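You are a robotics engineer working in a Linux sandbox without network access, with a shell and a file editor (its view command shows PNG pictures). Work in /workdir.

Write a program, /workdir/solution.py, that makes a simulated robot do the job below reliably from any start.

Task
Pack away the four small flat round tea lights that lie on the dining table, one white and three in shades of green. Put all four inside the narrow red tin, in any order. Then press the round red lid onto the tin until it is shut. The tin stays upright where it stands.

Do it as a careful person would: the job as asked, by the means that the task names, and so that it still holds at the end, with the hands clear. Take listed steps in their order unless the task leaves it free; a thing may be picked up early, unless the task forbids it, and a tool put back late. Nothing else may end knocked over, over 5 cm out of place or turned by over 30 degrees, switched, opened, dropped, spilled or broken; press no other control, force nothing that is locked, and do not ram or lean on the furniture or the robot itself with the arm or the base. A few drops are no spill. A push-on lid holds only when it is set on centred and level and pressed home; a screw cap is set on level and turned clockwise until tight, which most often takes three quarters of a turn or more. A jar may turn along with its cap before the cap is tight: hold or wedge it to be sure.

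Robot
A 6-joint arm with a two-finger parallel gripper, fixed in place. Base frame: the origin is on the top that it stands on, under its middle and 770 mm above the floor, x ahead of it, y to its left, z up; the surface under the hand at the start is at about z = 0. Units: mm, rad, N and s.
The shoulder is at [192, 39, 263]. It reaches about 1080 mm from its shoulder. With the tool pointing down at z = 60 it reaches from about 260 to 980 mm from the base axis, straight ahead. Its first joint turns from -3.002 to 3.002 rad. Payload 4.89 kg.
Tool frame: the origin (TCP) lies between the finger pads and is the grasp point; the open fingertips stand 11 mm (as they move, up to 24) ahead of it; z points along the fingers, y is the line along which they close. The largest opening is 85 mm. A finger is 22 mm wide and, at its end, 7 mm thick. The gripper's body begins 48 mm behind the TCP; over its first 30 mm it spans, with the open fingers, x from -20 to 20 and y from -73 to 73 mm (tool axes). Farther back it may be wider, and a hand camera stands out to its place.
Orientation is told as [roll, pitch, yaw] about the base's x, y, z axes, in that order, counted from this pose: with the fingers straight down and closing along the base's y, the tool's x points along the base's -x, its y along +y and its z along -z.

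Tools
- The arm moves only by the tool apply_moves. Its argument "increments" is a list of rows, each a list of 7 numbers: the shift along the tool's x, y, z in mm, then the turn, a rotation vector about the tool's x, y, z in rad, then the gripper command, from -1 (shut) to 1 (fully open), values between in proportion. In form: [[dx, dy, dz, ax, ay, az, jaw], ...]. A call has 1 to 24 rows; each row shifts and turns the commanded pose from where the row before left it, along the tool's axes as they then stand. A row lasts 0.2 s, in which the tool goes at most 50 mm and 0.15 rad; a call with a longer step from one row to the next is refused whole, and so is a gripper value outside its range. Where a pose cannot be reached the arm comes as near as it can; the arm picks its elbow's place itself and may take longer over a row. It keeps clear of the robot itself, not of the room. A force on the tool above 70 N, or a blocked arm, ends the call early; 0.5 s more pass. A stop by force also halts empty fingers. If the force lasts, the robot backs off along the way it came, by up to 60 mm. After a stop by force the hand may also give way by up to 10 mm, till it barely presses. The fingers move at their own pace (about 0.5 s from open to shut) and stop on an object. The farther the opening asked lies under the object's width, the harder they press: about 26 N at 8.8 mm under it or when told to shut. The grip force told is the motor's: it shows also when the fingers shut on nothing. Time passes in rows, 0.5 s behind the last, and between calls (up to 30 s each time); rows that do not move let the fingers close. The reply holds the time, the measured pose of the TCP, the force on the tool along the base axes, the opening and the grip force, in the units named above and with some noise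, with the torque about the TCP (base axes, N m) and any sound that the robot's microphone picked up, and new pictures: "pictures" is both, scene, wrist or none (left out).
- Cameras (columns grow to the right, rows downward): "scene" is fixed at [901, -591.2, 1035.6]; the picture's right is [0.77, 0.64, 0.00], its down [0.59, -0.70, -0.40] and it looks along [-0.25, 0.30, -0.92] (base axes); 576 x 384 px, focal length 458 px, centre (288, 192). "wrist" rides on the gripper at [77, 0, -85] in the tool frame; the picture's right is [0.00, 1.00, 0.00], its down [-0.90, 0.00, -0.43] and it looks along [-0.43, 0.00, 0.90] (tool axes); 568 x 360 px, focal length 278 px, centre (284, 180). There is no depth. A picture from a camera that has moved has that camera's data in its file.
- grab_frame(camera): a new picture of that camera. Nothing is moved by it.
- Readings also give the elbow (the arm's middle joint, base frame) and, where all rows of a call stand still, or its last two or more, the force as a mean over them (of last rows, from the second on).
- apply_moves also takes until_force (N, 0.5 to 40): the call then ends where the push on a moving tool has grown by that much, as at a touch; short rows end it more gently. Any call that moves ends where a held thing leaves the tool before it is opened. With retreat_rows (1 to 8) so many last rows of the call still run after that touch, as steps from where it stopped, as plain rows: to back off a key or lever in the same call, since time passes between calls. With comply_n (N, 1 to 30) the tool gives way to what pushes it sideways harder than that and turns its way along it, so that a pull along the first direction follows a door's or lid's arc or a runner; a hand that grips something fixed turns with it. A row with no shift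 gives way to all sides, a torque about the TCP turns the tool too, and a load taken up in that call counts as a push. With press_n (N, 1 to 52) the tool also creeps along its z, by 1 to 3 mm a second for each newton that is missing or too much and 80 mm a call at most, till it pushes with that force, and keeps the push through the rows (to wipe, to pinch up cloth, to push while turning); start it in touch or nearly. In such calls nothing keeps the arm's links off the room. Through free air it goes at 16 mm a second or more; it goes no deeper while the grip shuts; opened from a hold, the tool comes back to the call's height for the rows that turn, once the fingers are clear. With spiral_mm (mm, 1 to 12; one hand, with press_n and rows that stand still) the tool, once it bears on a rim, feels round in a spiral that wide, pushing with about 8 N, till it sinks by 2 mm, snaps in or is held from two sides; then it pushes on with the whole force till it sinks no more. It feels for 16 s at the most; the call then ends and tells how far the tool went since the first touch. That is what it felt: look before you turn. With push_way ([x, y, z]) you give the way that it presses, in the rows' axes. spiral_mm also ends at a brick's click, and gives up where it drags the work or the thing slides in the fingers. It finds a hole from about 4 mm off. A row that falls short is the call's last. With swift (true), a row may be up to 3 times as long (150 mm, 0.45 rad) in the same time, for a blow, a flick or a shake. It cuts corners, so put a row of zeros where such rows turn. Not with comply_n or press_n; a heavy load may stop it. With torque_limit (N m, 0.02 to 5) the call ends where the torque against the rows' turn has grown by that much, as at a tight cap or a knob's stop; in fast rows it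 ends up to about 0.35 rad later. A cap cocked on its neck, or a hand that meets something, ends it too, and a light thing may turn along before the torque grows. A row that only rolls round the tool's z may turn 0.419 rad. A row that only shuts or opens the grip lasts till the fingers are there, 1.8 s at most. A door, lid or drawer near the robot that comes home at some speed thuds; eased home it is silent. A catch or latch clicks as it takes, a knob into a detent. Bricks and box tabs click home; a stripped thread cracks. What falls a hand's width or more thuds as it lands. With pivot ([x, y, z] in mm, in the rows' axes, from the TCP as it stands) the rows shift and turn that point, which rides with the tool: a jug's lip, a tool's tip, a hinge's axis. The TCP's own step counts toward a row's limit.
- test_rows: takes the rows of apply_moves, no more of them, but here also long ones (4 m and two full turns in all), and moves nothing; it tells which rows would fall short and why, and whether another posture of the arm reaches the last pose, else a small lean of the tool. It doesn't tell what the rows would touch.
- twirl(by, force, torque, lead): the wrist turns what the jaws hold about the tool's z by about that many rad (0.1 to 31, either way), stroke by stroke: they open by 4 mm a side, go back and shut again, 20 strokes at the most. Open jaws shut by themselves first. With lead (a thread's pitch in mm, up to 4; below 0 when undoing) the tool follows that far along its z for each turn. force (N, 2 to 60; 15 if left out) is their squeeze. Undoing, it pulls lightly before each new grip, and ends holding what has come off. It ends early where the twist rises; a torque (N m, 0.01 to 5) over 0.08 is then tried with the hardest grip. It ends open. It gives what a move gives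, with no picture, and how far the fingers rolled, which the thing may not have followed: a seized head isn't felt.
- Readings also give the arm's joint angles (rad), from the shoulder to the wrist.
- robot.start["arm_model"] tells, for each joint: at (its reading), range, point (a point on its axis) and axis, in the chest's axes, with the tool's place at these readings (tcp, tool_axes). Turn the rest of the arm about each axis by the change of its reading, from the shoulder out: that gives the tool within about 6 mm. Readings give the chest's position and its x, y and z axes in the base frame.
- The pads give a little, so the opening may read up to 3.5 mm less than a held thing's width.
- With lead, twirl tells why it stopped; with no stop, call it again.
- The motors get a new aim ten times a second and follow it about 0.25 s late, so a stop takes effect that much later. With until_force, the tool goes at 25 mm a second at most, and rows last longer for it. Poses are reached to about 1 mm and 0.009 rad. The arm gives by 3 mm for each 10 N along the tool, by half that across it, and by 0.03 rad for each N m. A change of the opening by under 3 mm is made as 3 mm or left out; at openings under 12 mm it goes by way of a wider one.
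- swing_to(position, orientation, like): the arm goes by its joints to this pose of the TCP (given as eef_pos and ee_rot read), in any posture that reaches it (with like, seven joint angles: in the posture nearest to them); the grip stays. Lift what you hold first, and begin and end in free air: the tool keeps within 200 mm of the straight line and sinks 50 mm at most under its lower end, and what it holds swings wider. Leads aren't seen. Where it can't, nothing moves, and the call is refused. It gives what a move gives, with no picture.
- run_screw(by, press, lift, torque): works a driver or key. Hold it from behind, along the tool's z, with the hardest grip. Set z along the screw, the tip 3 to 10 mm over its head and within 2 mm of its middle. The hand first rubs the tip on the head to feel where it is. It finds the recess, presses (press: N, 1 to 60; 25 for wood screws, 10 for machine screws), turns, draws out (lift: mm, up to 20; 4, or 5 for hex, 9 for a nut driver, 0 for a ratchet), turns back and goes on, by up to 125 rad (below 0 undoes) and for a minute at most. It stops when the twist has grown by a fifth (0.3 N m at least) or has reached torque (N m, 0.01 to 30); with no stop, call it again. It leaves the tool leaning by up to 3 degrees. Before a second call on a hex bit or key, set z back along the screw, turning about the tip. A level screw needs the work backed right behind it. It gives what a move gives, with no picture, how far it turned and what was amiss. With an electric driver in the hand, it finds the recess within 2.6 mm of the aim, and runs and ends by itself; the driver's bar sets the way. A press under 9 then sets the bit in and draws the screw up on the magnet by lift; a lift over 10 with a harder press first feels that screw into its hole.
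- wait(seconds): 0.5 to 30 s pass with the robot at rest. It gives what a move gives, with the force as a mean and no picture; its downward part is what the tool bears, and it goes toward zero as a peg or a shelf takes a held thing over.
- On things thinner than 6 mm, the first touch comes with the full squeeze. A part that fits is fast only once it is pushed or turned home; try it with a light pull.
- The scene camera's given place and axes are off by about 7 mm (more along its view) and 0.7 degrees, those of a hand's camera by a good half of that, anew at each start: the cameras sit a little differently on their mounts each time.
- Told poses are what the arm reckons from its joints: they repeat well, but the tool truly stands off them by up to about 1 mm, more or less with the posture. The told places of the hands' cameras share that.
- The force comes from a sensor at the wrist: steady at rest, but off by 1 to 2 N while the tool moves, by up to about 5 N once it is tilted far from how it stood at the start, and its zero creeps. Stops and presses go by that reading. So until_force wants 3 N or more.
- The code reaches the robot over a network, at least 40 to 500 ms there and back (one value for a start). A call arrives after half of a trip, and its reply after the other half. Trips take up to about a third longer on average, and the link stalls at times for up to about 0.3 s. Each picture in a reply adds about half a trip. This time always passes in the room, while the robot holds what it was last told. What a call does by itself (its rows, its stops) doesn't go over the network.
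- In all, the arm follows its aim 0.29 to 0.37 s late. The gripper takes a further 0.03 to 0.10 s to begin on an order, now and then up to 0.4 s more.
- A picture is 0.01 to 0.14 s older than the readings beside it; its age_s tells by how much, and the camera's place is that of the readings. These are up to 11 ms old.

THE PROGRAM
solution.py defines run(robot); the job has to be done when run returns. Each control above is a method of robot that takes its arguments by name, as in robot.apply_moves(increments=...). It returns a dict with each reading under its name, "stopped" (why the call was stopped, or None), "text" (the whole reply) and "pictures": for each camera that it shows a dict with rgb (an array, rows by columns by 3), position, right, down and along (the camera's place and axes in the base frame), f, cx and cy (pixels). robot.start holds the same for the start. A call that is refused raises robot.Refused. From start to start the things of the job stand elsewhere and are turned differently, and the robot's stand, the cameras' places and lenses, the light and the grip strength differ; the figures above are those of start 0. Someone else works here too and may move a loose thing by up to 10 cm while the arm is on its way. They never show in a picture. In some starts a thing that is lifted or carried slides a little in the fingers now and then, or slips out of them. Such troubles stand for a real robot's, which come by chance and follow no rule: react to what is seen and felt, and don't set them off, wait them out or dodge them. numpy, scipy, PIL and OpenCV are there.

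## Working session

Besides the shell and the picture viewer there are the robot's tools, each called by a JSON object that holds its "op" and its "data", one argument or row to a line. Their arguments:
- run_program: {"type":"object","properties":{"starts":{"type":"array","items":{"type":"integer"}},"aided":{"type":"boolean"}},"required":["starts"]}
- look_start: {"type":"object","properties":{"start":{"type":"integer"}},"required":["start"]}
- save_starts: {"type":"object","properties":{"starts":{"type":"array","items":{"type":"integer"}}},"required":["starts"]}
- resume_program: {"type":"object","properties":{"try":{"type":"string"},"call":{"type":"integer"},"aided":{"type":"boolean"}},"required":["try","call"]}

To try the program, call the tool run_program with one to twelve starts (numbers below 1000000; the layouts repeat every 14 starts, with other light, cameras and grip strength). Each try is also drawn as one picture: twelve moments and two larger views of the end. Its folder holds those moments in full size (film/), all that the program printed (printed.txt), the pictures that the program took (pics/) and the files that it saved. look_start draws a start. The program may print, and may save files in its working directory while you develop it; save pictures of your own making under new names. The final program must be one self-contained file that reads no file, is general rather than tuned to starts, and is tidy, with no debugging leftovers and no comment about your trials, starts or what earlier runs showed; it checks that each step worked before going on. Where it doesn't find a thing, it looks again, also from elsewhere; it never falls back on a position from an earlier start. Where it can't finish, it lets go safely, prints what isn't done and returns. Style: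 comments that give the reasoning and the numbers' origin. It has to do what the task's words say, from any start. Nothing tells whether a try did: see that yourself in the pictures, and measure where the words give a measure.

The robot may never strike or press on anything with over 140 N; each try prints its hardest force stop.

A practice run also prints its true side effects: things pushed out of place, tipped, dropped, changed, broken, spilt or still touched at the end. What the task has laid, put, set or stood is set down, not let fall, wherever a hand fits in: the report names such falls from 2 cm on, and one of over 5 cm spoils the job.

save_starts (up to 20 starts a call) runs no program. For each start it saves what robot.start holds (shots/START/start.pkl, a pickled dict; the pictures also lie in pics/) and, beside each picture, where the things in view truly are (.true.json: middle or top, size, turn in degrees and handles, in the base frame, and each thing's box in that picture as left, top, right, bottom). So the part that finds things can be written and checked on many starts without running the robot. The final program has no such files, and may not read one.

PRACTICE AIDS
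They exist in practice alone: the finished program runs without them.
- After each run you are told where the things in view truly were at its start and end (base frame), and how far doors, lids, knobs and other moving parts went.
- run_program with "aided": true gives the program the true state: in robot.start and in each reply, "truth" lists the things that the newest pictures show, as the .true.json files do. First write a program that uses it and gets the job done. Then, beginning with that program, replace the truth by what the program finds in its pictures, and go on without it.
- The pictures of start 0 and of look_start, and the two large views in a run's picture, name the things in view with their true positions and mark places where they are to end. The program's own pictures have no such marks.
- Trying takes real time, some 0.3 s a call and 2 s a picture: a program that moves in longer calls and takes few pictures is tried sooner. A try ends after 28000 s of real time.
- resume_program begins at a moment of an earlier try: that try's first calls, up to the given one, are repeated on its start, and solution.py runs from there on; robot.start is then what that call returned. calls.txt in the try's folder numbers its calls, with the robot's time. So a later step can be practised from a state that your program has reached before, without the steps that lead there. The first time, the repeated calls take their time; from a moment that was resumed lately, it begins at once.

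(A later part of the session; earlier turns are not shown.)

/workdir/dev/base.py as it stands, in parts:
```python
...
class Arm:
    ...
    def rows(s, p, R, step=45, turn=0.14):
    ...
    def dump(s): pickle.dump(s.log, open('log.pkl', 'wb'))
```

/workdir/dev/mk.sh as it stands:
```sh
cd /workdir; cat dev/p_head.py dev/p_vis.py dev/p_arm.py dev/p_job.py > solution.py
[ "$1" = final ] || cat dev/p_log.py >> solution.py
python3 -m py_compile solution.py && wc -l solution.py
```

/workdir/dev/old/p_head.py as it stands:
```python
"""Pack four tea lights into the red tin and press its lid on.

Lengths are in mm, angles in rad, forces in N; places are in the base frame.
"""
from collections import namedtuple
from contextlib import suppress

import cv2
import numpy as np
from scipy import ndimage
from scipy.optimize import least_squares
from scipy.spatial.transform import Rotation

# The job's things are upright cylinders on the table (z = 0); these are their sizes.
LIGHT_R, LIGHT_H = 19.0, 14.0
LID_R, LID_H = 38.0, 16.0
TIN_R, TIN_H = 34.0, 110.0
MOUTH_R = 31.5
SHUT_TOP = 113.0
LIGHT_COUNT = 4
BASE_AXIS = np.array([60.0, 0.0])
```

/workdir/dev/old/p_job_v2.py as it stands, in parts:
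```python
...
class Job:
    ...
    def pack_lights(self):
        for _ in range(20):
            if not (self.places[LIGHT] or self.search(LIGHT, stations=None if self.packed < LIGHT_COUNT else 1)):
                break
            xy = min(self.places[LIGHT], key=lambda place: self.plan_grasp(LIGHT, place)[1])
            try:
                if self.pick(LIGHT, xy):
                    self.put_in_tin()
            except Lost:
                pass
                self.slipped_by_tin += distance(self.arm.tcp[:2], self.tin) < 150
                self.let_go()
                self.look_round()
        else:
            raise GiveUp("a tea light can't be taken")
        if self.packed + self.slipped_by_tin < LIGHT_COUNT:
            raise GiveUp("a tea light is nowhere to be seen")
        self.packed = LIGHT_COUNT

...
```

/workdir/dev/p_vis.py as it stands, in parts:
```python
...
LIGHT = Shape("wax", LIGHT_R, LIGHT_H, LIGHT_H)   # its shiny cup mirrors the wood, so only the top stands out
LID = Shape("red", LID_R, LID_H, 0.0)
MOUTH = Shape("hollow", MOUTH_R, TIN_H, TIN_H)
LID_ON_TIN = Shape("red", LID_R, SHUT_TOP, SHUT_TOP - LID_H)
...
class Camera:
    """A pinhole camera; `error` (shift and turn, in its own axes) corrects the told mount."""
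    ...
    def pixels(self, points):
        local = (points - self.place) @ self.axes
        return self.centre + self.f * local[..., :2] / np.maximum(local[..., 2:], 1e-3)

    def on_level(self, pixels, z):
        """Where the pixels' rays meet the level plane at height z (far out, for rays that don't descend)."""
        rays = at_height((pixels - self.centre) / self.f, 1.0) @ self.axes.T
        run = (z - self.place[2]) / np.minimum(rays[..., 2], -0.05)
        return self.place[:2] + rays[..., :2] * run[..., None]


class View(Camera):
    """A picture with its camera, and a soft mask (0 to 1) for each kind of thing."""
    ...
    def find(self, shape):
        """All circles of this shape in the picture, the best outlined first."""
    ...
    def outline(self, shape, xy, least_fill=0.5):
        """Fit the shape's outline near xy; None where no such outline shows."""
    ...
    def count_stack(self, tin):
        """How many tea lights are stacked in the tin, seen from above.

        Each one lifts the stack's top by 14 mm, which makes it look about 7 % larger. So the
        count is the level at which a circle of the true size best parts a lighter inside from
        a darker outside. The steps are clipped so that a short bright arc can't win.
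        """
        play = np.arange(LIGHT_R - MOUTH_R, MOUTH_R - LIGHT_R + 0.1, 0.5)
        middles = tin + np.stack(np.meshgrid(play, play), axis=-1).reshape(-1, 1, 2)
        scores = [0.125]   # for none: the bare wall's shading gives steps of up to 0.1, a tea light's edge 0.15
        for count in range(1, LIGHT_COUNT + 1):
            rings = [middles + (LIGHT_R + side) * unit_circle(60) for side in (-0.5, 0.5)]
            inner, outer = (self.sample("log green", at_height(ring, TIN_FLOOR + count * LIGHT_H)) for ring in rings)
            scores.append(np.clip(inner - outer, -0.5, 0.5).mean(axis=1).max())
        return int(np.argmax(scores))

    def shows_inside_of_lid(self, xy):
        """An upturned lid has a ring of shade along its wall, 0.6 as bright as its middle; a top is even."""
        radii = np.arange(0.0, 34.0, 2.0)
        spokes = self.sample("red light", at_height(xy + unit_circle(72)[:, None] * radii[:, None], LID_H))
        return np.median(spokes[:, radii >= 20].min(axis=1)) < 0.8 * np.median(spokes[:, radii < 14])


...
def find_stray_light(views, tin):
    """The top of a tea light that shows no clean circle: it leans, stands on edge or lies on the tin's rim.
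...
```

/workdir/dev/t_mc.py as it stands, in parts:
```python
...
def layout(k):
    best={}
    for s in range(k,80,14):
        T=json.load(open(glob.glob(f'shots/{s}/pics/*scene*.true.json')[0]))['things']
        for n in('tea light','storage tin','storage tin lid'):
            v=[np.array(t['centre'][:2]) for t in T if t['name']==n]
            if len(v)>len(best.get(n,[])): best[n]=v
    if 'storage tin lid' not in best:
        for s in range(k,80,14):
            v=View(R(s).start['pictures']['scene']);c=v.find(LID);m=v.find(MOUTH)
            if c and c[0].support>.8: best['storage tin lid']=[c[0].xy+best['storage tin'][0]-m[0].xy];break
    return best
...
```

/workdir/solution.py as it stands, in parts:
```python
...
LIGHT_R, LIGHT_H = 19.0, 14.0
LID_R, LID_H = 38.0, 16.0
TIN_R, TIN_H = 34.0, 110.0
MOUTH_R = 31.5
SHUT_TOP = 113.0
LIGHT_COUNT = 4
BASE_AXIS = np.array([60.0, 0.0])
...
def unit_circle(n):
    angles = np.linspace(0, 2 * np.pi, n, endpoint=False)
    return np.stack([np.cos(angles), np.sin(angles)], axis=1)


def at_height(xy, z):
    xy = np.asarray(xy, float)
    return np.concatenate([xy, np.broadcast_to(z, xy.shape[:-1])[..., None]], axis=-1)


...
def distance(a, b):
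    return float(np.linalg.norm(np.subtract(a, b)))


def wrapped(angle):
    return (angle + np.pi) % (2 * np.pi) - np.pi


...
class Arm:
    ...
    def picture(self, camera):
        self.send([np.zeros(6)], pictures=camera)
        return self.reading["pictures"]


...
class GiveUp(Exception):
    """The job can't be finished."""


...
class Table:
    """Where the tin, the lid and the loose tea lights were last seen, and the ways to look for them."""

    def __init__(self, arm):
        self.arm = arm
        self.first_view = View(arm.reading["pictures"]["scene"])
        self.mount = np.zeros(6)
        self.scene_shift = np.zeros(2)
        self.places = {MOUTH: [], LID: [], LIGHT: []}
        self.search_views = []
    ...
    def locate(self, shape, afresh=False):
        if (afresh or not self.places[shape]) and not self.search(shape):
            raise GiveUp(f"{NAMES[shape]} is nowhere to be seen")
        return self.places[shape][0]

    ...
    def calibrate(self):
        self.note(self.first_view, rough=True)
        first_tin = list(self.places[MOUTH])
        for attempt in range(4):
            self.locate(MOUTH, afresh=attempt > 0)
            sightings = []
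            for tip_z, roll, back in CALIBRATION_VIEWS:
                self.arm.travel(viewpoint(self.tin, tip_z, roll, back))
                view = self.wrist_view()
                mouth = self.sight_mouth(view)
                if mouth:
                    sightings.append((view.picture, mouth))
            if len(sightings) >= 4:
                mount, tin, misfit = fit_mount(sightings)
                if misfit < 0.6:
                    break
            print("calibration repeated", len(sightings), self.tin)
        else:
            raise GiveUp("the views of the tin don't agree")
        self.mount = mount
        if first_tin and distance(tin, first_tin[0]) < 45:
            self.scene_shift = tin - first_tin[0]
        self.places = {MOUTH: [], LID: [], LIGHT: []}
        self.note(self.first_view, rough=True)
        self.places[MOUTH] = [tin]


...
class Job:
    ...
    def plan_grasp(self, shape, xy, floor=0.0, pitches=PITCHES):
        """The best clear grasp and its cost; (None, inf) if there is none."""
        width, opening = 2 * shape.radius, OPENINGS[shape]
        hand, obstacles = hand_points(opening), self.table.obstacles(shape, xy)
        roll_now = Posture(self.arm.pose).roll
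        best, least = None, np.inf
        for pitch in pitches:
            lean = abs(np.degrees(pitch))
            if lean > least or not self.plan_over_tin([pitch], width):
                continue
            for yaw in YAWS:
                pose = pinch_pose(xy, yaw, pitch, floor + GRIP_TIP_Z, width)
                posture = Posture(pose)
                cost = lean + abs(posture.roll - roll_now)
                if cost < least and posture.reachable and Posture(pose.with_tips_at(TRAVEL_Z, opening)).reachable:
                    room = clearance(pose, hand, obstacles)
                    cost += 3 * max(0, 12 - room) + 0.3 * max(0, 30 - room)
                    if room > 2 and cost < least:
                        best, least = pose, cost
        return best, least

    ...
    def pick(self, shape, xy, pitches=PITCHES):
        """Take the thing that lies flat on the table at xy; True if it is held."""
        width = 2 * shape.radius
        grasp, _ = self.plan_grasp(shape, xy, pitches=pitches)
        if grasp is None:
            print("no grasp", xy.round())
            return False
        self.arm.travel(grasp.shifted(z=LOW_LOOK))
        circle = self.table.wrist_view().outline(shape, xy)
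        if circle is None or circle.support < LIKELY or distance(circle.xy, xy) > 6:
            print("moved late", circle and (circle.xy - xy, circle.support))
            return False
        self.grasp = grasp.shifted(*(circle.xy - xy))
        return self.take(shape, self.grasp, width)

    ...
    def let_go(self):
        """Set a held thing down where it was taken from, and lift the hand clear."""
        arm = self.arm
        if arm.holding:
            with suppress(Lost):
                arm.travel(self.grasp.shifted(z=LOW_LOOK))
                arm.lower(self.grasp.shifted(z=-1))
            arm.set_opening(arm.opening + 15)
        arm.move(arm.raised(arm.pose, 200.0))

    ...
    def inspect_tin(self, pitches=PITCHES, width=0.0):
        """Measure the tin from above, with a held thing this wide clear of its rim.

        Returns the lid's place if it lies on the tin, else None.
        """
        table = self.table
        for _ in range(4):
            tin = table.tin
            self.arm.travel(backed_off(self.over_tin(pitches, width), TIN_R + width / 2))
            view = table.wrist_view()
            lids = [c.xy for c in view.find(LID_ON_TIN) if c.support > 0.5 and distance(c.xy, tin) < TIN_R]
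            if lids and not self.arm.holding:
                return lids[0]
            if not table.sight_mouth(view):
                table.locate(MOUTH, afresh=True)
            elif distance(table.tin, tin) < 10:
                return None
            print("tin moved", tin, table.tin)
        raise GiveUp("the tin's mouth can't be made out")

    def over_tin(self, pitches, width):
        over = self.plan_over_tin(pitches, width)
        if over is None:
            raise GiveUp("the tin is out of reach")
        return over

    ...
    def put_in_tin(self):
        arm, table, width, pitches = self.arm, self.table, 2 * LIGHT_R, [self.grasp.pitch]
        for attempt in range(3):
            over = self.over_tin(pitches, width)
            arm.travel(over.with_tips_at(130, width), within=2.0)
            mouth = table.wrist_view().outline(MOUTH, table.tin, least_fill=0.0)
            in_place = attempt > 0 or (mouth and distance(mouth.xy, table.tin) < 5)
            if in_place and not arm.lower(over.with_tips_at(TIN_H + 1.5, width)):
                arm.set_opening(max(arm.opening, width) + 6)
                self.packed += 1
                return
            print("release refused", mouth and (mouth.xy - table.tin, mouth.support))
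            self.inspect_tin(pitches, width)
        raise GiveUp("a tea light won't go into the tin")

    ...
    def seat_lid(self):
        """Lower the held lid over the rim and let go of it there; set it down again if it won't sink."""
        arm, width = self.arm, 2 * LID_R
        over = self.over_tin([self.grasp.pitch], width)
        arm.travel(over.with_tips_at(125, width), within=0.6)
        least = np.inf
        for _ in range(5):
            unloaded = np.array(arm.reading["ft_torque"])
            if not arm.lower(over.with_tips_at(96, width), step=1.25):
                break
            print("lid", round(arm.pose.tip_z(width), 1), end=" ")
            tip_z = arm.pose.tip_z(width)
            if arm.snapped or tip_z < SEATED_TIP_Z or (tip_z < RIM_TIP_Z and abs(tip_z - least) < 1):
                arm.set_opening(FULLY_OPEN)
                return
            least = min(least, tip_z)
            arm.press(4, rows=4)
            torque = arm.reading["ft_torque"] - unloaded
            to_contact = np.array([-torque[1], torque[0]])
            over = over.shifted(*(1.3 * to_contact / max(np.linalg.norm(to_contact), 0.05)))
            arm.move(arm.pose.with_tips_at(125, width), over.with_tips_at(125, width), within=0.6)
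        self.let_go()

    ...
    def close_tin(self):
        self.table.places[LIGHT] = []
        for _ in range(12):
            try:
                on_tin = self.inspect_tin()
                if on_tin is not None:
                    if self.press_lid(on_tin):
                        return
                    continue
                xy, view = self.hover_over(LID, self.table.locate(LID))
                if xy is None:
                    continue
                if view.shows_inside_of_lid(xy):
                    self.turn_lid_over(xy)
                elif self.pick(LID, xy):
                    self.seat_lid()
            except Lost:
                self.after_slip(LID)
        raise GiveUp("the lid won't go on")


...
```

```bash
cd /workdir && sed -i "s|scores = \[0.125\].*|scores = [0.16]   # for none: the bare wall's shading gives steps of 0.1, a tea light's edge over 0.2|" dev/p_vis.py && cat > dev/p_arm.py <<'EOF'


# ---------------------------------------------------------------- the arm's shape and reach

# Link lengths and joint offsets, from robot.start["arm_model"].
SHOULDER_Z, UPPER_ARM, FOREARM = 263.0, 425.0, 392.0
SIDE_OFFSET, WRIST_SIDE, WRIST_LINK, HAND_LENGTH = 134.0, 127.0, 100.0, 242.0
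MAX_SPAN = 811.0     # shoulder to wrist, with the elbow still bent by 0.24 rad
MAX_ROLL = 2.88      # the last joint ends at 2.97
LINK_RADIUS = 46.0   # of the forearm's and the wrist's housings, as the scene camera shows them
FINGER_HALF = 11.0   # half a finger's width
FULLY_OPEN = 85.0


def tip_length(opening):
    """How far the fingertips stand ahead of the TCP: they swing on 57 mm links (11 open, 24 shut)."""
    return np.sqrt(57.15 ** 2 - (opening / 2 - 5.2) ** 2) - 32.3


class Pose(namedtuple("Pose", "tcp yaw pitch")):
    """A hand pose whose fingers close level. A positive pitch leans the hand with its camera on the upper side."""

    @property
    def axes(self):
        return Rotation.from_euler("yz", [self.pitch, self.yaw]).as_matrix() @ np.diag([-1.0, 1.0, -1.0])

    @property
    def wrist_centre(self):
        return self.tcp - HAND_LENGTH * self.axes[:, 2]

    def shifted(self, x=0.0, y=0.0, z=0.0):
        return self._replace(tcp=self.tcp + [x, y, z])

    def backed_off(self, by):
        """Moved level, away from the camera's side, so that the camera sees what the fingers hid."""
        return self.shifted(by * np.cos(self.yaw), by * np.sin(self.yaw))

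    def tip_z(self, opening):
        """Height of the fingers' lowest corner."""
        return self.tcp[2] - tip_length(opening) * np.cos(self.pitch) - FINGER_HALF * abs(np.sin(self.pitch))

    def with_tips_at(self, z, opening):
        return self.shifted(z=z - self.tip_z(opening))

    def within_reach(self):
        """The pose, drawn toward the base as far as the arm's reach asks."""
        pose, out = self, self.wrist_centre[:2] - BASE_AXIS
        while Posture(pose).span > MAX_SPAN + 1:
            pose = pose.shifted(*(-2 * out / np.linalg.norm(out)))
        return pose


def pinch_pose(xy, yaw, pitch, tip_z, width):
    """The pose whose fingertips, at this height and width, close on the middle of a flat thing at xy.

    The more the hand leans, the more it is only the pads' lower corner that meets the thing.
    """
    toward_corner = np.sign(pitch) * np.interp(np.degrees(abs(pitch)), [0, 20, 40, 55], [0, 2, 8, FINGER_HALF])
    pinch = Pose(None, yaw, pitch).axes @ [-toward_corner, 0, tip_length(width)]
    return Pose(at_height(xy, 0.0) - pinch, yaw, pitch).with_tips_at(tip_z, width)


class Posture:
    """Where the arm's joints stand for a pose (elbow up), solved in closed form."""

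    def __init__(self, pose):
        axes, self.centre = pose.axes, pose.wrist_centre
        out = self.centre[:2] - BASE_AXIS
        self.bearing, self.reach = np.arctan2(out[1], out[0]), np.linalg.norm(out)
        heading = self.bearing - np.arcsin(min(SIDE_OFFSET / self.reach, 1.0))
        self.left = np.array([-np.sin(heading), np.cos(heading), 0.0])
        self.link = np.cross(axes[:, 2], self.left)
        self.link /= np.linalg.norm(self.link)
        self.wrist = self.centre - WRIST_LINK * self.link
        self.shoulder = at_height(BASE_AXIS, SHOULDER_Z) + SIDE_OFFSET * self.left
        self.span = distance(self.wrist, self.shoulder)
        self.roll = np.arctan2(np.cross(-self.link, axes[:, 0]) @ axes[:, 2], -self.link @ axes[:, 0])
        # Under a span of 250 mm the arm folds onto itself.
        self.reachable = 250 < self.span <= MAX_SPAN and abs(self.roll) <= MAX_ROLL

    def link_centres(self):
        """Points along the forearm and the wrist's housings."""
        along = (self.wrist - self.shoulder) / self.span
        run = (self.span ** 2 + UPPER_ARM ** 2 - FOREARM ** 2) / (2 * self.span)
        elbow = self.shoulder + run * along + np.sqrt(max(UPPER_ARM ** 2 - run ** 2, 0)) * np.cross(along, self.left)
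        side = WRIST_SIDE * self.left
        ends = [(elbow - side, self.wrist - side), (self.wrist - 1.2 * side, self.wrist),
                (self.wrist - 25 * self.link, self.centre)]
        return np.concatenate([np.linspace(a, b, 16) for a, b in ends])


def hand_points(opening):
    """Points that fill the hand, in the tool frame; its boxes are measured in side views of it.

    The camera's line of sight to the fingers is among them, for a grip has to be seen.
    """
    def box(*spans):
        ticks = [np.linspace(a, b, int(np.ceil((b - a) / 12)) + 1) for a, b in spans]
        return np.stack(np.meshgrid(*ticks), axis=-1).reshape(-1, 3)

    half, tip = opening / 2, tip_length(opening)
    pad = box((-FINGER_HALF, FINGER_HALF), (half, half + 8), (tip - 38, tip))
    back = box((-8, 8), (half + 8, half + 14), (tip - 38, tip - 6))
    finger = np.concatenate([pad, back])
    linkage = box((-20, 20), (-73, 73), (-100, tip - 38))
    barrel = np.concatenate([at_height(39 * unit_circle(16), z) for z in np.linspace(-240, -100, 12)])
    rear_box = box((-56, -32), (-19, 19), (-124, -84))
    camera = box((38, 99), (-16, 16), (-132, -84))
    line_of_sight = np.linspace([77, 0, -85], [0, 0, 0], 12)
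    return np.concatenate([finger, finger * [1, -1, 1], linkage, barrel, rear_box, camera, line_of_sight])


def clearance(pose, hand, obstacles):
    """Least distance from hand and arm to upright cylinders (rows of x, y, radius, height); below 0 inside one."""
    def gap(points):
        aside = np.linalg.norm(points[:, None, :2] - obstacles[:, :2], axis=2) - obstacles[:, 2]
        above = points[:, 2:] - obstacles[:, 3]
        return np.min(np.hypot(np.maximum(aside, 0), np.maximum(above, 0)) + np.minimum(np.maximum(aside, above), 0))

    return min(gap(pose.tcp + hand @ pose.axes.T), gap(Posture(pose).link_centres()) - LINK_RADIUS)


def path_between(start, goal, step):
    """Poses from start to goal, at most `step` mm and 0.14 rad apart (a row may turn 0.15).

    The wrist goes round the base, which keeps it within reach, and the hand turns
    the way that does not cross the end of the last joint's range.
    """
    a, b = Posture(start), Posture(goal)
    swing = b.bearing - a.bearing
    by_joints = swing - (b.roll - a.roll)
    turn = by_joints + wrapped(goal.yaw - start.yaw - by_joints)

    def pose_at(t):
        bearing, reach = a.bearing + t * swing, a.reach + t * (b.reach - a.reach)
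        pose = Pose(None, start.yaw + t * turn, start.pitch + t * (goal.pitch - start.pitch))
        xy = BASE_AXIS + reach * np.array([np.cos(bearing), np.sin(bearing)]) + HAND_LENGTH * pose.axes[:2, 2]
        return pose._replace(tcp=at_height(xy, start.tcp[2] + t * (goal.tcp[2] - start.tcp[2])))

    top_speed = 20 * np.linalg.norm(np.diff([pose_at(t).tcp for t in np.linspace(0, 1, 21)], axis=0), axis=1).max()
    count = int(np.ceil(max(top_speed / step, np.hypot(turn, goal.pitch - start.pitch) / 0.14, 1)))
    return [pose_at(k / count).within_reach() for k in range(1, count + 1)]


# ---------------------------------------------------------------- moving

TRAVEL_Z = TIN_H + 30   # fingertip height on the way; the tin is the tallest thing near the work
FAR_SHORT = 20.0        # a move that ends farther off than this did not reach its goal
EMPTY = 8.0             # fingers nearer than this hold nothing: the thinnest grip is a tea light's 14 mm
TOUCH = 4.0             # just over the 3 N that the force sensor can tell while moving
STILL = np.zeros(6)


class Lost(Exception):
    """The held thing has left the fingers."""


class Blocked(Exception):
    """A move through what should be free air failed."""


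class Arm:
    """Moves by base-frame poses, and keeps the newest readings."""

    def __init__(self, robot):
        self.robot = robot
        self.reading = robot.start
        self.asked = FULLY_OPEN   # the opening that goes with every row
        self.holding = False
        self.snapped = False

    @property
    def tcp(self):
        return np.array(self.reading["eef_pos"], float)

    @property
    def axes(self):
        return Rotation.from_euler("xyz", self.reading["ee_rot"]).as_matrix() @ np.diag([-1.0, 1.0, -1.0])

    @property
    def pose(self):
        return Pose(self.tcp, self.reading["ee_rot"][2], self.reading["ee_rot"][1])

    @property
    def opening(self):
        return self.reading["grip_width"]

    def take_in(self, reading):
        """Every reply passes here, so neither a slip nor the lid's snap goes unnoticed."""
        self.reading = reading
        self.snapped |= "snap" in (reading.get("heard") or "")
        if self.holding and (self.opening < EMPTY or "left the tool" in (reading["stopped"] or "")):
            self.holding = False
            raise Lost
        return reading["stopped"]

    def send(self, steps, **options):
        jaw = float(np.clip(2 * self.asked / FULLY_OPEN - 1, -1, 1))
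        return self.take_in(self.robot.apply_moves(increments=[[*map(float, s), jaw] for s in steps], **options))

    def follow(self, poses, **options):
        """Go through the poses, from the measured one on. Returns why it was stopped, or None."""
        for first in range(0, len(poses), 24):   # a call takes 24 rows, each of 50 mm and 0.15 rad at most
            tcp, axes, steps = self.tcp, self.axes, []
            for pose in poses[first:first + 24]:
                turn = Rotation.from_matrix(axes.T @ pose.axes).as_rotvec()
                shift = axes.T @ (pose.tcp - tcp)
                turn *= min(1.0, 0.149 / max(np.linalg.norm(turn), 1e-9))
                shift *= min(1.0, 49.9 / max(np.linalg.norm(shift), 1e-9))
                steps.append([*shift, *turn])
                tcp, axes = tcp + axes @ shift, axes @ Rotation.from_rotvec(turn).as_matrix()
            stopped = self.send(steps, **options)
            if stopped or distance(self.tcp, tcp) > FAR_SHORT:
                return stopped
        return None

    def move(self, *goals, within=3.0):
        """Go through free air by way of the goals, and trim the end to so many mm. False if it fell far short."""
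        poses = [self.pose]
        for goal in goals:
            poses += path_between(poses[-1], goal, 35.0 if self.holding else 44.0)   # gentler with a load
        end, poses = poses[-1], poses[1:]
        for _ in range(4):
            stopped = self.follow(poses)
            if stopped:
                raise Blocked(stopped)
            if not within < distance(self.tcp, end.tcp) < FAR_SHORT:
                break
            poses = [end]
        return distance(self.tcp, end.tcp) < FAR_SHORT

    def raised(self, pose, tip_z):
        """The pose, lifted if need be till the fingertips are this high, whichever way they are about to move."""
        narrowest = self.opening if self.holding else min(self.opening, self.asked)
        return pose.shifted(z=max(0.0, tip_z - pose.tip_z(narrowest)))

    def rise(self, tip_z):
        self.move(self.raised(self.pose, tip_z))

    def travel(self, goal, within=3.0):
        """Rise to travelling height, cross over, and sink to the goal."""
        above = self.raised(goal, TRAVEL_Z)
        if self.move(self.raised(self.pose, TRAVEL_Z), above, goal, within=within):
            return
        # The robot's own parts bar the way. A swing by the joints gets round them, but may sink by 50 mm.
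        self.rise(TRAVEL_Z + 50)
        high = self.raised(goal, TRAVEL_Z + 50).within_reach()
        self.take_in(self.robot.swing_to(position=high.tcp.tolist(), orientation=[0.0, high.pitch, wrapped(high.yaw)],
                                         like=list(self.reading["joint angles"])))
        if not self.move(above, goal, within=within):
            raise Blocked("the arm can't get where it is needed")

    def lower(self, goal, step=2.5):
        """Go to the goal slowly, so many mm a row; True if something is touched on the way."""
        return bool(self.follow(path_between(self.pose, goal, step), until_force=TOUCH))

    def press(self, force, rows):
        """Push straight down with this force for so many rows."""
        self.send([STILL] * rows, press_n=force, push_way=(self.axes.T @ [0.0, 0.0, -1.0]).tolist())

    def set_opening(self, opening):
        self.asked, self.holding = min(opening, FULLY_OPEN), False
        self.send([STILL])

    def grip(self):
        """Shut the fingers; True if they stop on something."""
        self.set_opening(0.0)
        self.holding = self.opening > EMPTY
        return self.holding

    def picture(self, cameras):
        """Pictures lag the readings, so they are taken after a row at rest."""
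        self.send([STILL], pictures=cameras)
        return self.reading["pictures"]
EOF
cat > dev/p_job.py <<'EOF'


# ---------------------------------------------------------------- knowing where things are

# Outline support. A thing in full view has 0.9 and a look-alike 0.75 at most, so a new find has to be
# SURE. Where a thing is already expected, LIKELY will do: glints and fingers may hide a part of it.
SURE, LIKELY = 0.8, 0.5
SAME_PLACE = 25.0   # two things can't lie nearer than a tea light's width, 38
NAMES = {LIGHT: "a tea light", LID: "the lid", MOUTH: "the tin"}

# Fingertip height, roll of the hand, and how far it is backed off. The rolls part the mount's
# shift from the tin's place, and the two heights part the mount's shift from its tilt.
CALIBRATION_VIEWS = ((200, 0.0, 0), (140, -1.6, 0), (140, 0.0, -10), (140, 1.6, 0), (170, 2.7, 45))

# Distance from the base, bearing from the work's middle, and roll of the hand. From 300 mm up each
# view is about 800 mm wide, so they overlap; the rolled ones see behind the tin.
SEARCH_Z = 300.0
SEARCH_STATIONS = ((400, 0.0, 0.0), (680, 0.0, 0.0), (680, 0.4, 0.0), (830, 0.25, 1.6), (830, 0.0, 2.8),
                   (830, -0.25, -1.6), (680, -0.4, 0.0))


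class GiveUp(Exception):
    """The job can't be finished."""


def viewpoint(xy, tip_z, roll, back=0.0):
    """An upright hand over xy, with the last joint at this roll."""
    out = xy - BASE_AXIS
    yaw = np.arctan2(out[1], out[0]) - np.arcsin(SIDE_OFFSET / np.linalg.norm(out)) - roll
    return pinch_pose(xy, yaw, 0.0, tip_z, FULLY_OPEN).backed_off(back).within_reach()


def fit_mount(sightings):
    """The mount's error and the tin's place that put all views of its mouth on one circle, and the misfit."""
    def misfit(p):
        rims = [Camera(picture, p[:6]).on_level(mouth.pixels, mouth.heights) for picture, mouth in sightings]
        off = np.linalg.norm(np.concatenate(rims) - p[6:8], axis=1) - p[8]
        # The mount is said to be off by about 4 mm and 0.4 degrees; the edge's blur may add to the radius.
        return np.concatenate([off, p[:3] / 4.0, p[3:6] / 0.007, [(p[8] - MOUTH_R) / 0.7]])

    fit = least_squares(misfit, [*np.zeros(6), *sightings[0][1].xy, MOUTH_R], x_scale=[1] * 3 + [0.005] * 3 + [1] * 3)
    return fit.x[:6], fit.x[6:8], np.sqrt(np.mean(fit.fun[:-7] ** 2))


class Table:
    """Where the tin, the lid and the loose tea lights were last seen, and the ways to look for them."""

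    def __init__(self, arm):
        self.arm = arm
        self.first_view = View(arm.reading["pictures"]["scene"])
        self.mount = np.zeros(6)         # the wrist camera's error
        self.scene_shift = np.zeros(2)   # the scene camera's error on the table
        self.places = {MOUTH: [], LID: [], LIGHT: []}

    @property
    def tin(self):
        return self.places[MOUTH][0]

    def obstacles(self, target, xy):
        """All known things as cylinders, except the one that is to be taken at xy."""
        return np.array([[*place, TIN_R if shape is MOUTH else shape.radius, shape.top]
                         for shape, known in self.places.items() for place in known
                         if shape is not target or distance(place, xy) > SAME_PLACE])

    def note(self, view, rough=False):
        """Enter what the view shows for sure, and return the kinds of things among it.

        A rough (scene) view only adds things; a wrist view also refines them. The tin's
        place, which has to be exact, is refined by sight_mouth alone.
        """
        kinds = set()
        for shape, known in self.places.items():
            seen = [circle.xy + rough * self.scene_shift for circle in view.find(shape) if circle.support >= SURE]
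            if shape is LIGHT and self.places[MOUTH]:
                seen = [xy for xy in seen if not self.seen_through_mouth(view, xy)]
            for xy in seen[:LIGHT_COUNT if shape is LIGHT else 1]:
                kinds.add(shape)
                others = [old for old in known if distance(old, xy) > SAME_PLACE]
                if len(others) == len(known) or not (rough or shape is MOUTH):
                    known[:] = [*others, xy] if shape is LIGHT else [xy]
        return kinds

    def seen_through_mouth(self, view, xy):
        return distance(view.on_level(view.pixels(at_height(xy, LIGHT_H)), TIN_H), self.tin) < MOUTH_R

    def forget(self, shape, xy):
        self.places[shape] = [old for old in self.places[shape] if distance(old, xy) > SAME_PLACE]

    def confirm(self, shape, xy, view):
        """The place of the thing that is expected near xy; None, and forgotten, if it isn't there."""
        self.note(view)
        self.forget(shape, xy)
        for circle in view.find(shape):
            if circle.support >= LIKELY and distance(circle.xy, xy) < SAME_PLACE:
                self.places[shape].append(circle.xy)
                return circle.xy
        return None

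    def sight_mouth(self, view):
        """The tin's mouth in this view, if it shows; that is then the tin's place."""
        for circle in view.find(MOUTH):
            if circle.support >= (LIKELY if distance(circle.xy, self.tin) < SAME_PLACE else SURE):
                self.places[MOUTH] = [circle.xy]
                return circle
        return None

    def wrist_view(self):
        return View(self.arm.picture("wrist")["wrist"], self.mount)

    def look_round(self):
        """Look with both cameras; returns the wrist's view and the kinds of things that either saw."""
        pictures = self.arm.picture("both")
        view = View(pictures["wrist"], self.mount)
        return view, self.note(View(pictures["scene"]), rough=True) | self.note(view)

    def tour(self):
        """Look round from one station after another."""
        middle = self.tin if self.places[MOUTH] else self.first_view.on_level(self.first_view.centre, 0.0)
        bearing = np.arctan2(*(middle - BASE_AXIS)[::-1])
        for reach, swing, roll in SEARCH_STATIONS:
            xy = BASE_AXIS + reach * np.array([np.cos(bearing + swing), np.sin(bearing + swing)])
            self.arm.travel(viewpoint(xy, SEARCH_Z, roll))
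            yield self.look_round()

    def search(self, shape):
        """Tour the table until such a thing is seen; True if it is."""
        return any(shape in kinds for _, kinds in self.tour())

    def search_stray_light(self):
        return find_stray_light([view for view, _ in self.tour()], self.tin)

    def locate(self, shape, afresh=False):
        if (afresh or not self.places[shape]) and not self.search(shape):
            raise GiveUp(f"{NAMES[shape]} is nowhere to be seen")
        return self.places[shape][0]

    def calibrate(self):
        """Measure the tin's place and both cameras' errors, with the tin's mouth as the target."""
        self.note(self.first_view, rough=True)
        first_tin = list(self.places[MOUTH])
        for attempt in range(4):
            self.locate(MOUTH, afresh=attempt > 0)
            sightings = []
            for tip_z, roll, back in CALIBRATION_VIEWS:
                self.arm.travel(viewpoint(self.tin, tip_z, roll, back))
                view = self.wrist_view()
                mouth = self.sight_mouth(view)
                if mouth:
                    sightings.append((view.picture, mouth))
            if len(sightings) >= 4:
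                self.mount, tin, misfit = fit_mount(sightings)
                if misfit < 0.6:   # edges scatter by 0.2 mm; much more means that the tin moved between views
                    break
            self.mount = np.zeros(6)
        else:
            raise GiveUp("the views of the tin don't agree")
        if first_tin and distance(tin, first_tin[0]) < 45:   # more is not the scene camera's error, but a move
            self.scene_shift = tin - first_tin[0]
        self.places = {MOUTH: [], LID: [], LIGHT: []}
        self.note(self.first_view, rough=True)
        self.places[MOUTH] = [tin]


# ---------------------------------------------------------------- the job

GRIP_TIP_Z = 2.5   # fingertips over the table in a grip: poses are true to about 2 mm
LOW_LOOK = 32.0    # height over the grip for the last look, with the fingertips clear of the lid's 16 mm
OPENINGS = {LIGHT: 56.0, LID: FULLY_OPEN}   # 9 and 4.5 mm of room a side
YAWS = np.radians(np.arange(0, 360, 5))
# Leaning gains reach, the most at 55 degrees, and gets the hand's body past the tin. Upright comes first.
PITCHES = np.radians(sorted(range(-20, 60, 5), key=abs))
# The held lid stops with the fingertips at about 101 when it has sunk over the rim, and at 111 or more on
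# top of it. In between it is cocked, or it has sunk but has slid down in the fingers.
SEATED_TIP_Z, RIM_TIP_Z = 104.0, 109.5
SEATED_TOP = SHUT_TOP + 4   # a level lid stands 2 mm proud until it is pressed, a cocked one 6 or more


class Job:
    def __init__(self, robot):
        self.arm = Arm(robot)
        self.table = Table(self.arm)
        self.grasp = None   # the pose in which the last thing was taken from the table
        self.packed = 0

    # ---- choosing poses

    def plan_over_tin(self, pitches, width):
        """A pose over the tin's middle that can also back off for a look, with the least roll; or None."""
        roll_now = Posture(self.arm.pose).roll
        for pitch in pitches:
            poses = [pinch_pose(self.table.tin, yaw, pitch, TRAVEL_Z, width) for yaw in YAWS]
            for over in sorted(poses, key=lambda pose: abs(Posture(pose).roll - roll_now)):
                if all(Posture(pose).reachable for pose in (over, over.backed_off(TIN_R + width / 2))):
                    return over
        return None

    def over_tin(self, pitches, width):
        over = self.plan_over_tin(pitches, width)
        if over is None:
            raise GiveUp("the tin is out of reach")
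        return over

    def plan_grasp(self, shape, xy, floor=0.0, pitches=PITCHES):
        """The best clear grasp and its cost; (None, inf) if there is none.

        The thing stays level only if the hand keeps its pitch, so that pitch has to reach the tin too.
        A degree of lean costs 1, a radian of roll 1, and a millimetre of room 0.3 under 30 and 3 more under 12.
        """
        width, opening = 2 * shape.radius, OPENINGS[shape]
        hand, obstacles = hand_points(opening), self.table.obstacles(shape, xy)
        roll_now = Posture(self.arm.pose).roll
        best, least = None, np.inf
        for pitch in pitches:
            lean = abs(np.degrees(pitch))
            if lean > least or not self.plan_over_tin([pitch], width):
                continue
            for yaw in YAWS:
                pose = pinch_pose(xy, yaw, pitch, floor + GRIP_TIP_Z, width)
                posture = Posture(pose)
                cost = lean + abs(posture.roll - roll_now)
                if cost < least and posture.reachable and Posture(pose.with_tips_at(TRAVEL_Z, opening)).reachable:
                    room = clearance(pose, hand, obstacles)
                    cost += 0.3 * max(0, 30 - room) + 3 * max(0, 12 - room)
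                    if room > 2 and cost < least:
                        best, least = pose, cost
        return best, least

    # ---- taking and setting down

    def hover_over(self, shape, xy):
        """Look at the thing from straight above. Returns its place, None if it has gone, and the view."""
        for _ in range(3):
            grasp, _ = self.plan_grasp(shape, xy)
            self.arm.asked = OPENINGS[shape]
            self.arm.travel(grasp.with_tips_at(TRAVEL_Z, 2 * shape.radius) if grasp else viewpoint(xy, 200.0, 0.0))
            view = self.table.wrist_view()
            expected, xy = xy, self.table.confirm(shape, xy, view)
            if xy is None or distance(xy, expected) < 10:
                break
        return xy, view

    def pick(self, shape, xy, pitches=PITCHES):
        """Take the thing that lies flat on the table at xy; True if it is held."""
        grasp, _ = self.plan_grasp(shape, xy, pitches=pitches)
        if grasp is None:
            return False
        # The look from close by is the most exact, and shows if the thing was moved meanwhile.
        self.arm.travel(grasp.shifted(z=LOW_LOOK))
        circle = self.table.wrist_view().outline(shape, xy)
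        if circle is None or circle.support < LIKELY or distance(circle.xy, xy) > 6:
            return False
        self.grasp = grasp.shifted(*(circle.xy - xy))
        return self.take(shape, self.grasp, 2 * shape.radius)

    def take(self, shape, grasp, width=None):
        """Sink round the thing and shut; True if it is held, and at this width if one is given."""
        arm = self.arm
        arm.move(grasp.shifted(z=LOW_LOOK - 4), within=1.0)
        if not arm.lower(grasp) and arm.grip() and (width is None or abs(arm.opening - width) < 4):   # pads give 3.5
            self.table.forget(shape, grasp.tcp[:2])
            return True
        arm.set_opening(OPENINGS[shape])
        return False

    def let_go(self):
        """Set a held thing down where it was taken from, and lift the hand clear."""
        arm = self.arm
        if arm.holding:
            with suppress(Lost):
                arm.travel(self.grasp.shifted(z=LOW_LOOK))
                arm.lower(self.grasp.shifted(z=-1))
            arm.set_opening(arm.opening + 15)
        arm.rise(200.0)

    def after_slip(self, shape):
        """Clear the view and see where the thing has landed."""
        self.arm.set_opening(OPENINGS[shape])
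        self.let_go()
        self.table.look_round()

    def inspect_tin(self, pitches=PITCHES, width=0.0):
        """Measure the tin from above, with a held thing this wide clear of its rim.

        Returns the view, and the lid's place if it lies on the tin, else None.
        """
        table = self.table
        for _ in range(4):
            tin = table.tin
            self.arm.travel(self.over_tin(pitches, width).backed_off(TIN_R + width / 2))
            view = table.wrist_view()
            lids = [c.xy for c in view.find(LID_ON_TIN) if c.support > LIKELY and distance(c.xy, tin) < TIN_R]
            if lids and not self.arm.holding:
                return view, lids[0]
            if not table.sight_mouth(view):
                table.locate(MOUTH, afresh=True)
            elif distance(table.tin, tin) < 10:   # farther off, it is measured again from straight above
                return view, None
        raise GiveUp("the tin's mouth can't be made out")

    # ---- the tea lights

    def pick_flat_light(self):
        """Take the tea light that is easiest to get at; that makes room round the others."""
        xy = min(self.table.places[LIGHT], key=lambda place: self.plan_grasp(LIGHT, place)[1])
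        xy, _ = self.hover_over(LIGHT, xy)
        return xy is not None and self.pick(LIGHT, xy)

    def pick_stray_light(self, stray):
        """Take a tea light that has fallen awkwardly, at whatever width the fingers meet it."""
        on_lid = any(distance(stray[:2], lid) < LID_R for lid in self.table.places[LID])
        floor = TIN_H if stray[2] > TIN_H else LID_H if on_lid else 0.0
        self.grasp, _ = self.plan_grasp(LIGHT, stray[:2], floor)
        if self.grasp is None:
            return False
        self.arm.asked = OPENINGS[LIGHT]
        self.arm.travel(self.grasp.shifted(z=LOW_LOOK + 10))   # on edge it is 38 mm high
        return self.take(LIGHT, self.grasp)

    def put_in_tin(self):
        """Let go of the held tea light as low as the hand goes.

        With a tea light between them the fingers are 66 mm across and the mouth 63, so they
        stop just over the rim, with the tea light's foot in the mouth.
        """
        arm, table, width, pitches = self.arm, self.table, 2 * LIGHT_R, [self.grasp.pitch]
        for attempt in range(3):
            over = self.over_tin(pitches, width)
            arm.travel(over.with_tips_at(TIN_H + 20, width), within=2.0)
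            mouth = table.wrist_view().outline(MOUTH, table.tin, least_fill=0.0)   # the tea light hides its middle
            in_place = attempt > 0 or (mouth and distance(mouth.xy, table.tin) < 5)   # the play is 12 mm a side
            if in_place and not arm.lower(over.with_tips_at(TIN_H + 1.5, width)):
                arm.set_opening(max(arm.opening, width) + 6)
                return
            self.inspect_tin(pitches, width)
        raise GiveUp("a tea light won't go into the tin")

    def pack_lights(self):
        """Fill the tin until its stack shows all the tea lights."""
        table = self.table
        left_at_tin = 0   # how many left the fingers where they could fall in; there can't be more inside
        failures = 0      # in a row; every fourth try is made another way
        while self.packed < LIGHT_COUNT:
            if failures == 8:
                raise GiveUp("a tea light can't be reached or gripped")
            try:
                if failures % 4 < 3 and (table.places[LIGHT] or table.search(LIGHT)):
                    at_tin = self.pick_flat_light()
                elif (stray := table.search_stray_light()) is not None:
                    at_tin = self.pick_stray_light(stray)
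                elif table.places[LIGHT]:
                    at_tin = False
                elif left_at_tin >= LIGHT_COUNT:   # one that leans or stands in the tin spoils the count
                    print("The stack can't be counted, but no tea light is left on the table.")
                    self.packed = LIGHT_COUNT
                    return
                else:
                    raise GiveUp("a tea light is nowhere to be seen")
                if at_tin:
                    self.put_in_tin()
            except Lost:
                at_tin = distance(self.arm.tcp[:2], table.tin) < 150   # the arm runs on that far before it stops
                self.after_slip(LIGHT)
            before = self.packed
            if at_tin:
                left_at_tin += 1
                view, _ = self.inspect_tin()
                self.packed = min(view.count_stack(table.tin), left_at_tin)
            failures = 0 if self.packed > before else failures + 1

    # ---- the lid

    def seat_lid(self):
        """Lower the held lid over the rim and let go of it there; set it down again if it won't sink."""
        arm, width = self.arm, 2 * LID_R
        over = self.over_tin([self.grasp.pitch], width).with_tips_at(TIN_H + 15, width)
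        arm.travel(over, within=0.6)   # the lid has 1.5 mm of play
        lowest = np.inf
        for _ in range(5):
            unloaded = np.array(arm.reading["ft_torque"])
            # Short rows, or the arm's lag would press it on before it is known to be level.
            if not arm.lower(over.with_tips_at(SHUT_TOP - LID_H - 1, width), step=1.25):
                break   # no tin is under it
            tip_z = arm.pose.tip_z(width)
            # A cocked lid's height changes with its place; the same height twice means that it has sunk.
            if arm.snapped or tip_z < SEATED_TIP_Z or (tip_z < RIM_TIP_Z and abs(tip_z - lowest) < 1):
                arm.set_opening(FULLY_OPEN)
                return
            lowest = min(lowest, tip_z)
            # The lid's wall stands on the rim on the side to which it has to go, and the torque
            # of a light push tells that side. A step just under the play can't jump the fit.
            arm.press(TOUCH, rows=4)
            torque = arm.reading["ft_torque"] - unloaded
            to_contact = np.array([-torque[1], torque[0]])
            over = over.shifted(*(1.3 * to_contact / max(np.linalg.norm(to_contact), 0.05)))
            arm.move(arm.pose.with_tips_at(TIN_H + 15, width), over, within=0.6)
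        self.let_go()

    def press_lid(self, xy):
        """Press the lid that lies on the tin at xy; True once it has snapped shut. A cocked one is taken off."""
        arm, over = self.arm, self.over_tin(PITCHES, 0.0)
        arm.set_opening(0.0)
        arm.travel(over.with_tips_at(TRAVEL_Z - 4, 0.0), within=1.5)
        touched = arm.lower(over.with_tips_at(SHUT_TOP - 6, 0.0), step=1.25)
        if touched and (arm.snapped or arm.pose.tip_z(0.0) < SEATED_TOP):
            for force in (25, 40):   # it snaps at about 15 N, and no push fit takes over 30
                arm.press(force, rows=10)
                if arm.snapped:
                    return True
        if touched:
            self.take_lid_off(xy)
        return False

    def take_lid_off(self, xy):
        """Lift a cocked lid off the tin and set it down where it was taken from."""
        self.let_go()
        grasp, _ = self.plan_grasp(LID, xy, floor=TIN_H - LID_H / 2, pitches=[self.grasp.pitch])
        if grasp:
            self.arm.asked = FULLY_OPEN
            self.arm.travel(grasp.shifted(z=LOW_LOOK + 10))
            self.take(LID, grasp)
            self.let_go()

    def turn_lid_over(self, xy):
        """Right a lid that has fallen upside down.

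        Taken with the hand leaning as far as it can one way, and set down leaning the other
        way, it has turned by 115 degrees. Past upright, it tips on over the rest by itself.
        """
        arm = self.arm
        release, _ = self.plan_grasp(LID, xy, pitches=np.radians([-55]))
        if release is None:
            raise GiveUp("the lid lies upside down where it can't be turned over")
        if self.pick(LID, xy, pitches=np.radians([60])):
            arm.move(arm.raised(arm.pose, 220.0), arm.raised(release, 220.0), release.shifted(z=60))
            arm.lower(release.shifted(z=20))   # till its lower edge stands on the table
            arm.set_opening(FULLY_OPEN)
            arm.rise(220.0)
            self.table.places[LID] = [xy]

    def close_tin(self):
        """Each round looks at the tin first, and does what its state calls for."""
        self.table.places[LIGHT] = []
        for _ in range(12):
            try:
                _, on_tin = self.inspect_tin()
                if on_tin is not None:
                    if self.press_lid(on_tin):
                        return
                    continue
                xy, view = self.hover_over(LID, self.table.locate(LID))
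                if xy is None:
                    continue
                if view.shows_inside_of_lid(xy):
                    self.turn_lid_over(xy)
                elif self.pick(LID, xy):
                    self.seat_lid()
            except Lost:
                self.after_slip(LID)
        raise GiveUp("the lid won't go on")


def run(robot):
    job = Job(robot)
    try:
        job.table.calibrate()
        job.pack_lights()
        job.close_tin()
    except (GiveUp, Blocked, robot.Refused) as reason:
        print(f"Not done: the tin holds {job.packed} of {LIGHT_COUNT} tea lights and is not shut, as {reason}.")
    try:
        job.let_go()
    except (Blocked, robot.Refused) as reason:
        print(f"Not done: the hand could not be lifted clear, as {reason}.")
EOF
cat > dev/p_log.py <<'EOF'


import pickle, functools
class Spy:
    def __init__(s, robot):
        s.r, s.start, s.Refused, s.log, s.n = robot, robot.start, robot.Refused, [dict(robot.start, call=0)], 0
    def __getattr__(s, name):
        def call(**kw):
            r = getattr(s.r, name)(**kw); s.n += 1
            s.log.append(dict(r, call=s.n, name=name, args=kw))
            if r.get('stopped') and 'as much as was asked' not in r['stopped'] and 'left the tool' not in r['stopped']: print('[%d stopped %s]' % (s.n, r['stopped'][:60]), end=' ')
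            if name == 'swing_to': print('swing', end=' ')
            if 'press_n' in kw: print('press%d:%.1f' % (kw['press_n'], r['eef_pos'][2]), 'SNAP' * ('snap' in (r.get('heard') or '')), end=' ')
            return r
        return call
def _trace(cls, name, before=None, after=None):
    f = getattr(cls, name)
    def g(self, *a, **k):
        if before: print(before(self, *a), end=' ')
        r = f(self, *a, **k)
        t = after and after(self, r, *a)
        if t: print(t, end=' ')
        return r
    setattr(cls, name, g)
_trace(Table, 'search', lambda s, sh: 'search-' + sh.mask)
_trace(Table, 'search_stray_light', None, lambda s, r: 'stray%s' % (None if r is None else r.round()))
_trace(Table, 'confirm', None, lambda s, r, sh, *a: r is None and 'gone-' + sh.mask)
_trace(View, 'count_stack', None, lambda s, r, *a: 'n=%d' % r)
_trace(Job, 'pick', None, lambda s, r, sh, *a: not r and 'nopick-' + sh.mask)
_trace(Job, 'take', None, lambda s, r, *a: not r and 'notake')
_trace(Job, 'after_slip', lambda s, sh: 'SLIP-%s@%d' % (sh.mask, distance(s.arm.tcp[:2], s.table.tin)))
_trace(Job, 'take_lid_off', lambda *a: 'TAKEOFF')
_trace(Job, 'turn_lid_over', lambda *a: 'TURNOVER')
_trace(Job, 'inspect_tin', None, lambda s, r, *a: a and 'refused')
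_trace(Arm, 'lower', None, lambda s, r, *a: r and 'touch%.1f' % s.pose.tip_z(s.opening))
_fit = fit_mount
def fit_mount(x):
    r = _fit(x)
    if r[2] > 0.35 or len(x) < 5: print('cal', len(x), round(r[2], 2), end=' ')
    return r
_run = run
def run(robot):
    spy = Spy(robot)
    try: _run(spy)
    finally: pickle.dump(spy.log, open('log.pkl', 'wb'))
EOF
sh dev/mk.sh final && awk 'length>120{print FILENAME": "FNR": "length}' solution.py; python3 -m pyflakes solution.py 2>&1 | head
cat > dev/x_drop.py <<'EOF'
_todo = {38.0: 1, 76.0: 1}
def _drop(self, width):
    rng = np.random.default_rng(int(abs(self.arm.robot.start['eef_pos'][0]) * 10 + width))
    if _todo[width] and (width > 50 or self.packed == 3):
        _todo[width] -= 1
        tin = self.table.tin
        over = self.over_tin([self.grasp.pitch], width)
        if width < 50:
            d = rng.uniform(18, 32)
            self.arm.travel(over.backed_off(d))
            self.arm.set_opening(self.arm.opening + 9)
        else:
            d = rng.uniform(2.5, 10); a = rng.uniform(0, 6.28)
            over = over.shifted(d * np.cos(a), d * np.sin(a))
            self.arm.travel(over); self.arm.lower(over.with_tips_at(116, 76))
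            self.arm.set_opening(85)
        self.arm.robot.wait(seconds=2)
        self.arm.move(self.arm.pose.shifted(z=80))
        self.arm.picture("both")
        name = 'tea light' if width < 50 else 'storage tin lid'
        print('\nDROP', round(d), [(np.round(np.array(t['centre']) - [*tin, 0]).tolist(), t['tilt']) for t in self.arm.reading['truth'] if t['name'] == name and distance(t['centre'][:2], tin) < 330 and (t['centre'][2] > 41 or distance(t['centre'][:2], tin) > 20)], 'call', self.arm.robot.n, end=' ')
        raise Lost
_put, _seat = Job.put_in_tin, Job.seat_lid
def put(self): _drop(self, 38.0); _put(self)
def seat(self): _drop(self, 76.0); _seat(self)
Job.put_in_tin, Job.seat_lid = put, seat
EOF
sh dev/mk.sh && cat dev/x_drop.py >> solution.py
```

```text
972 solution.py
python3.13: No module named pyflakes
1017 solution.py
```

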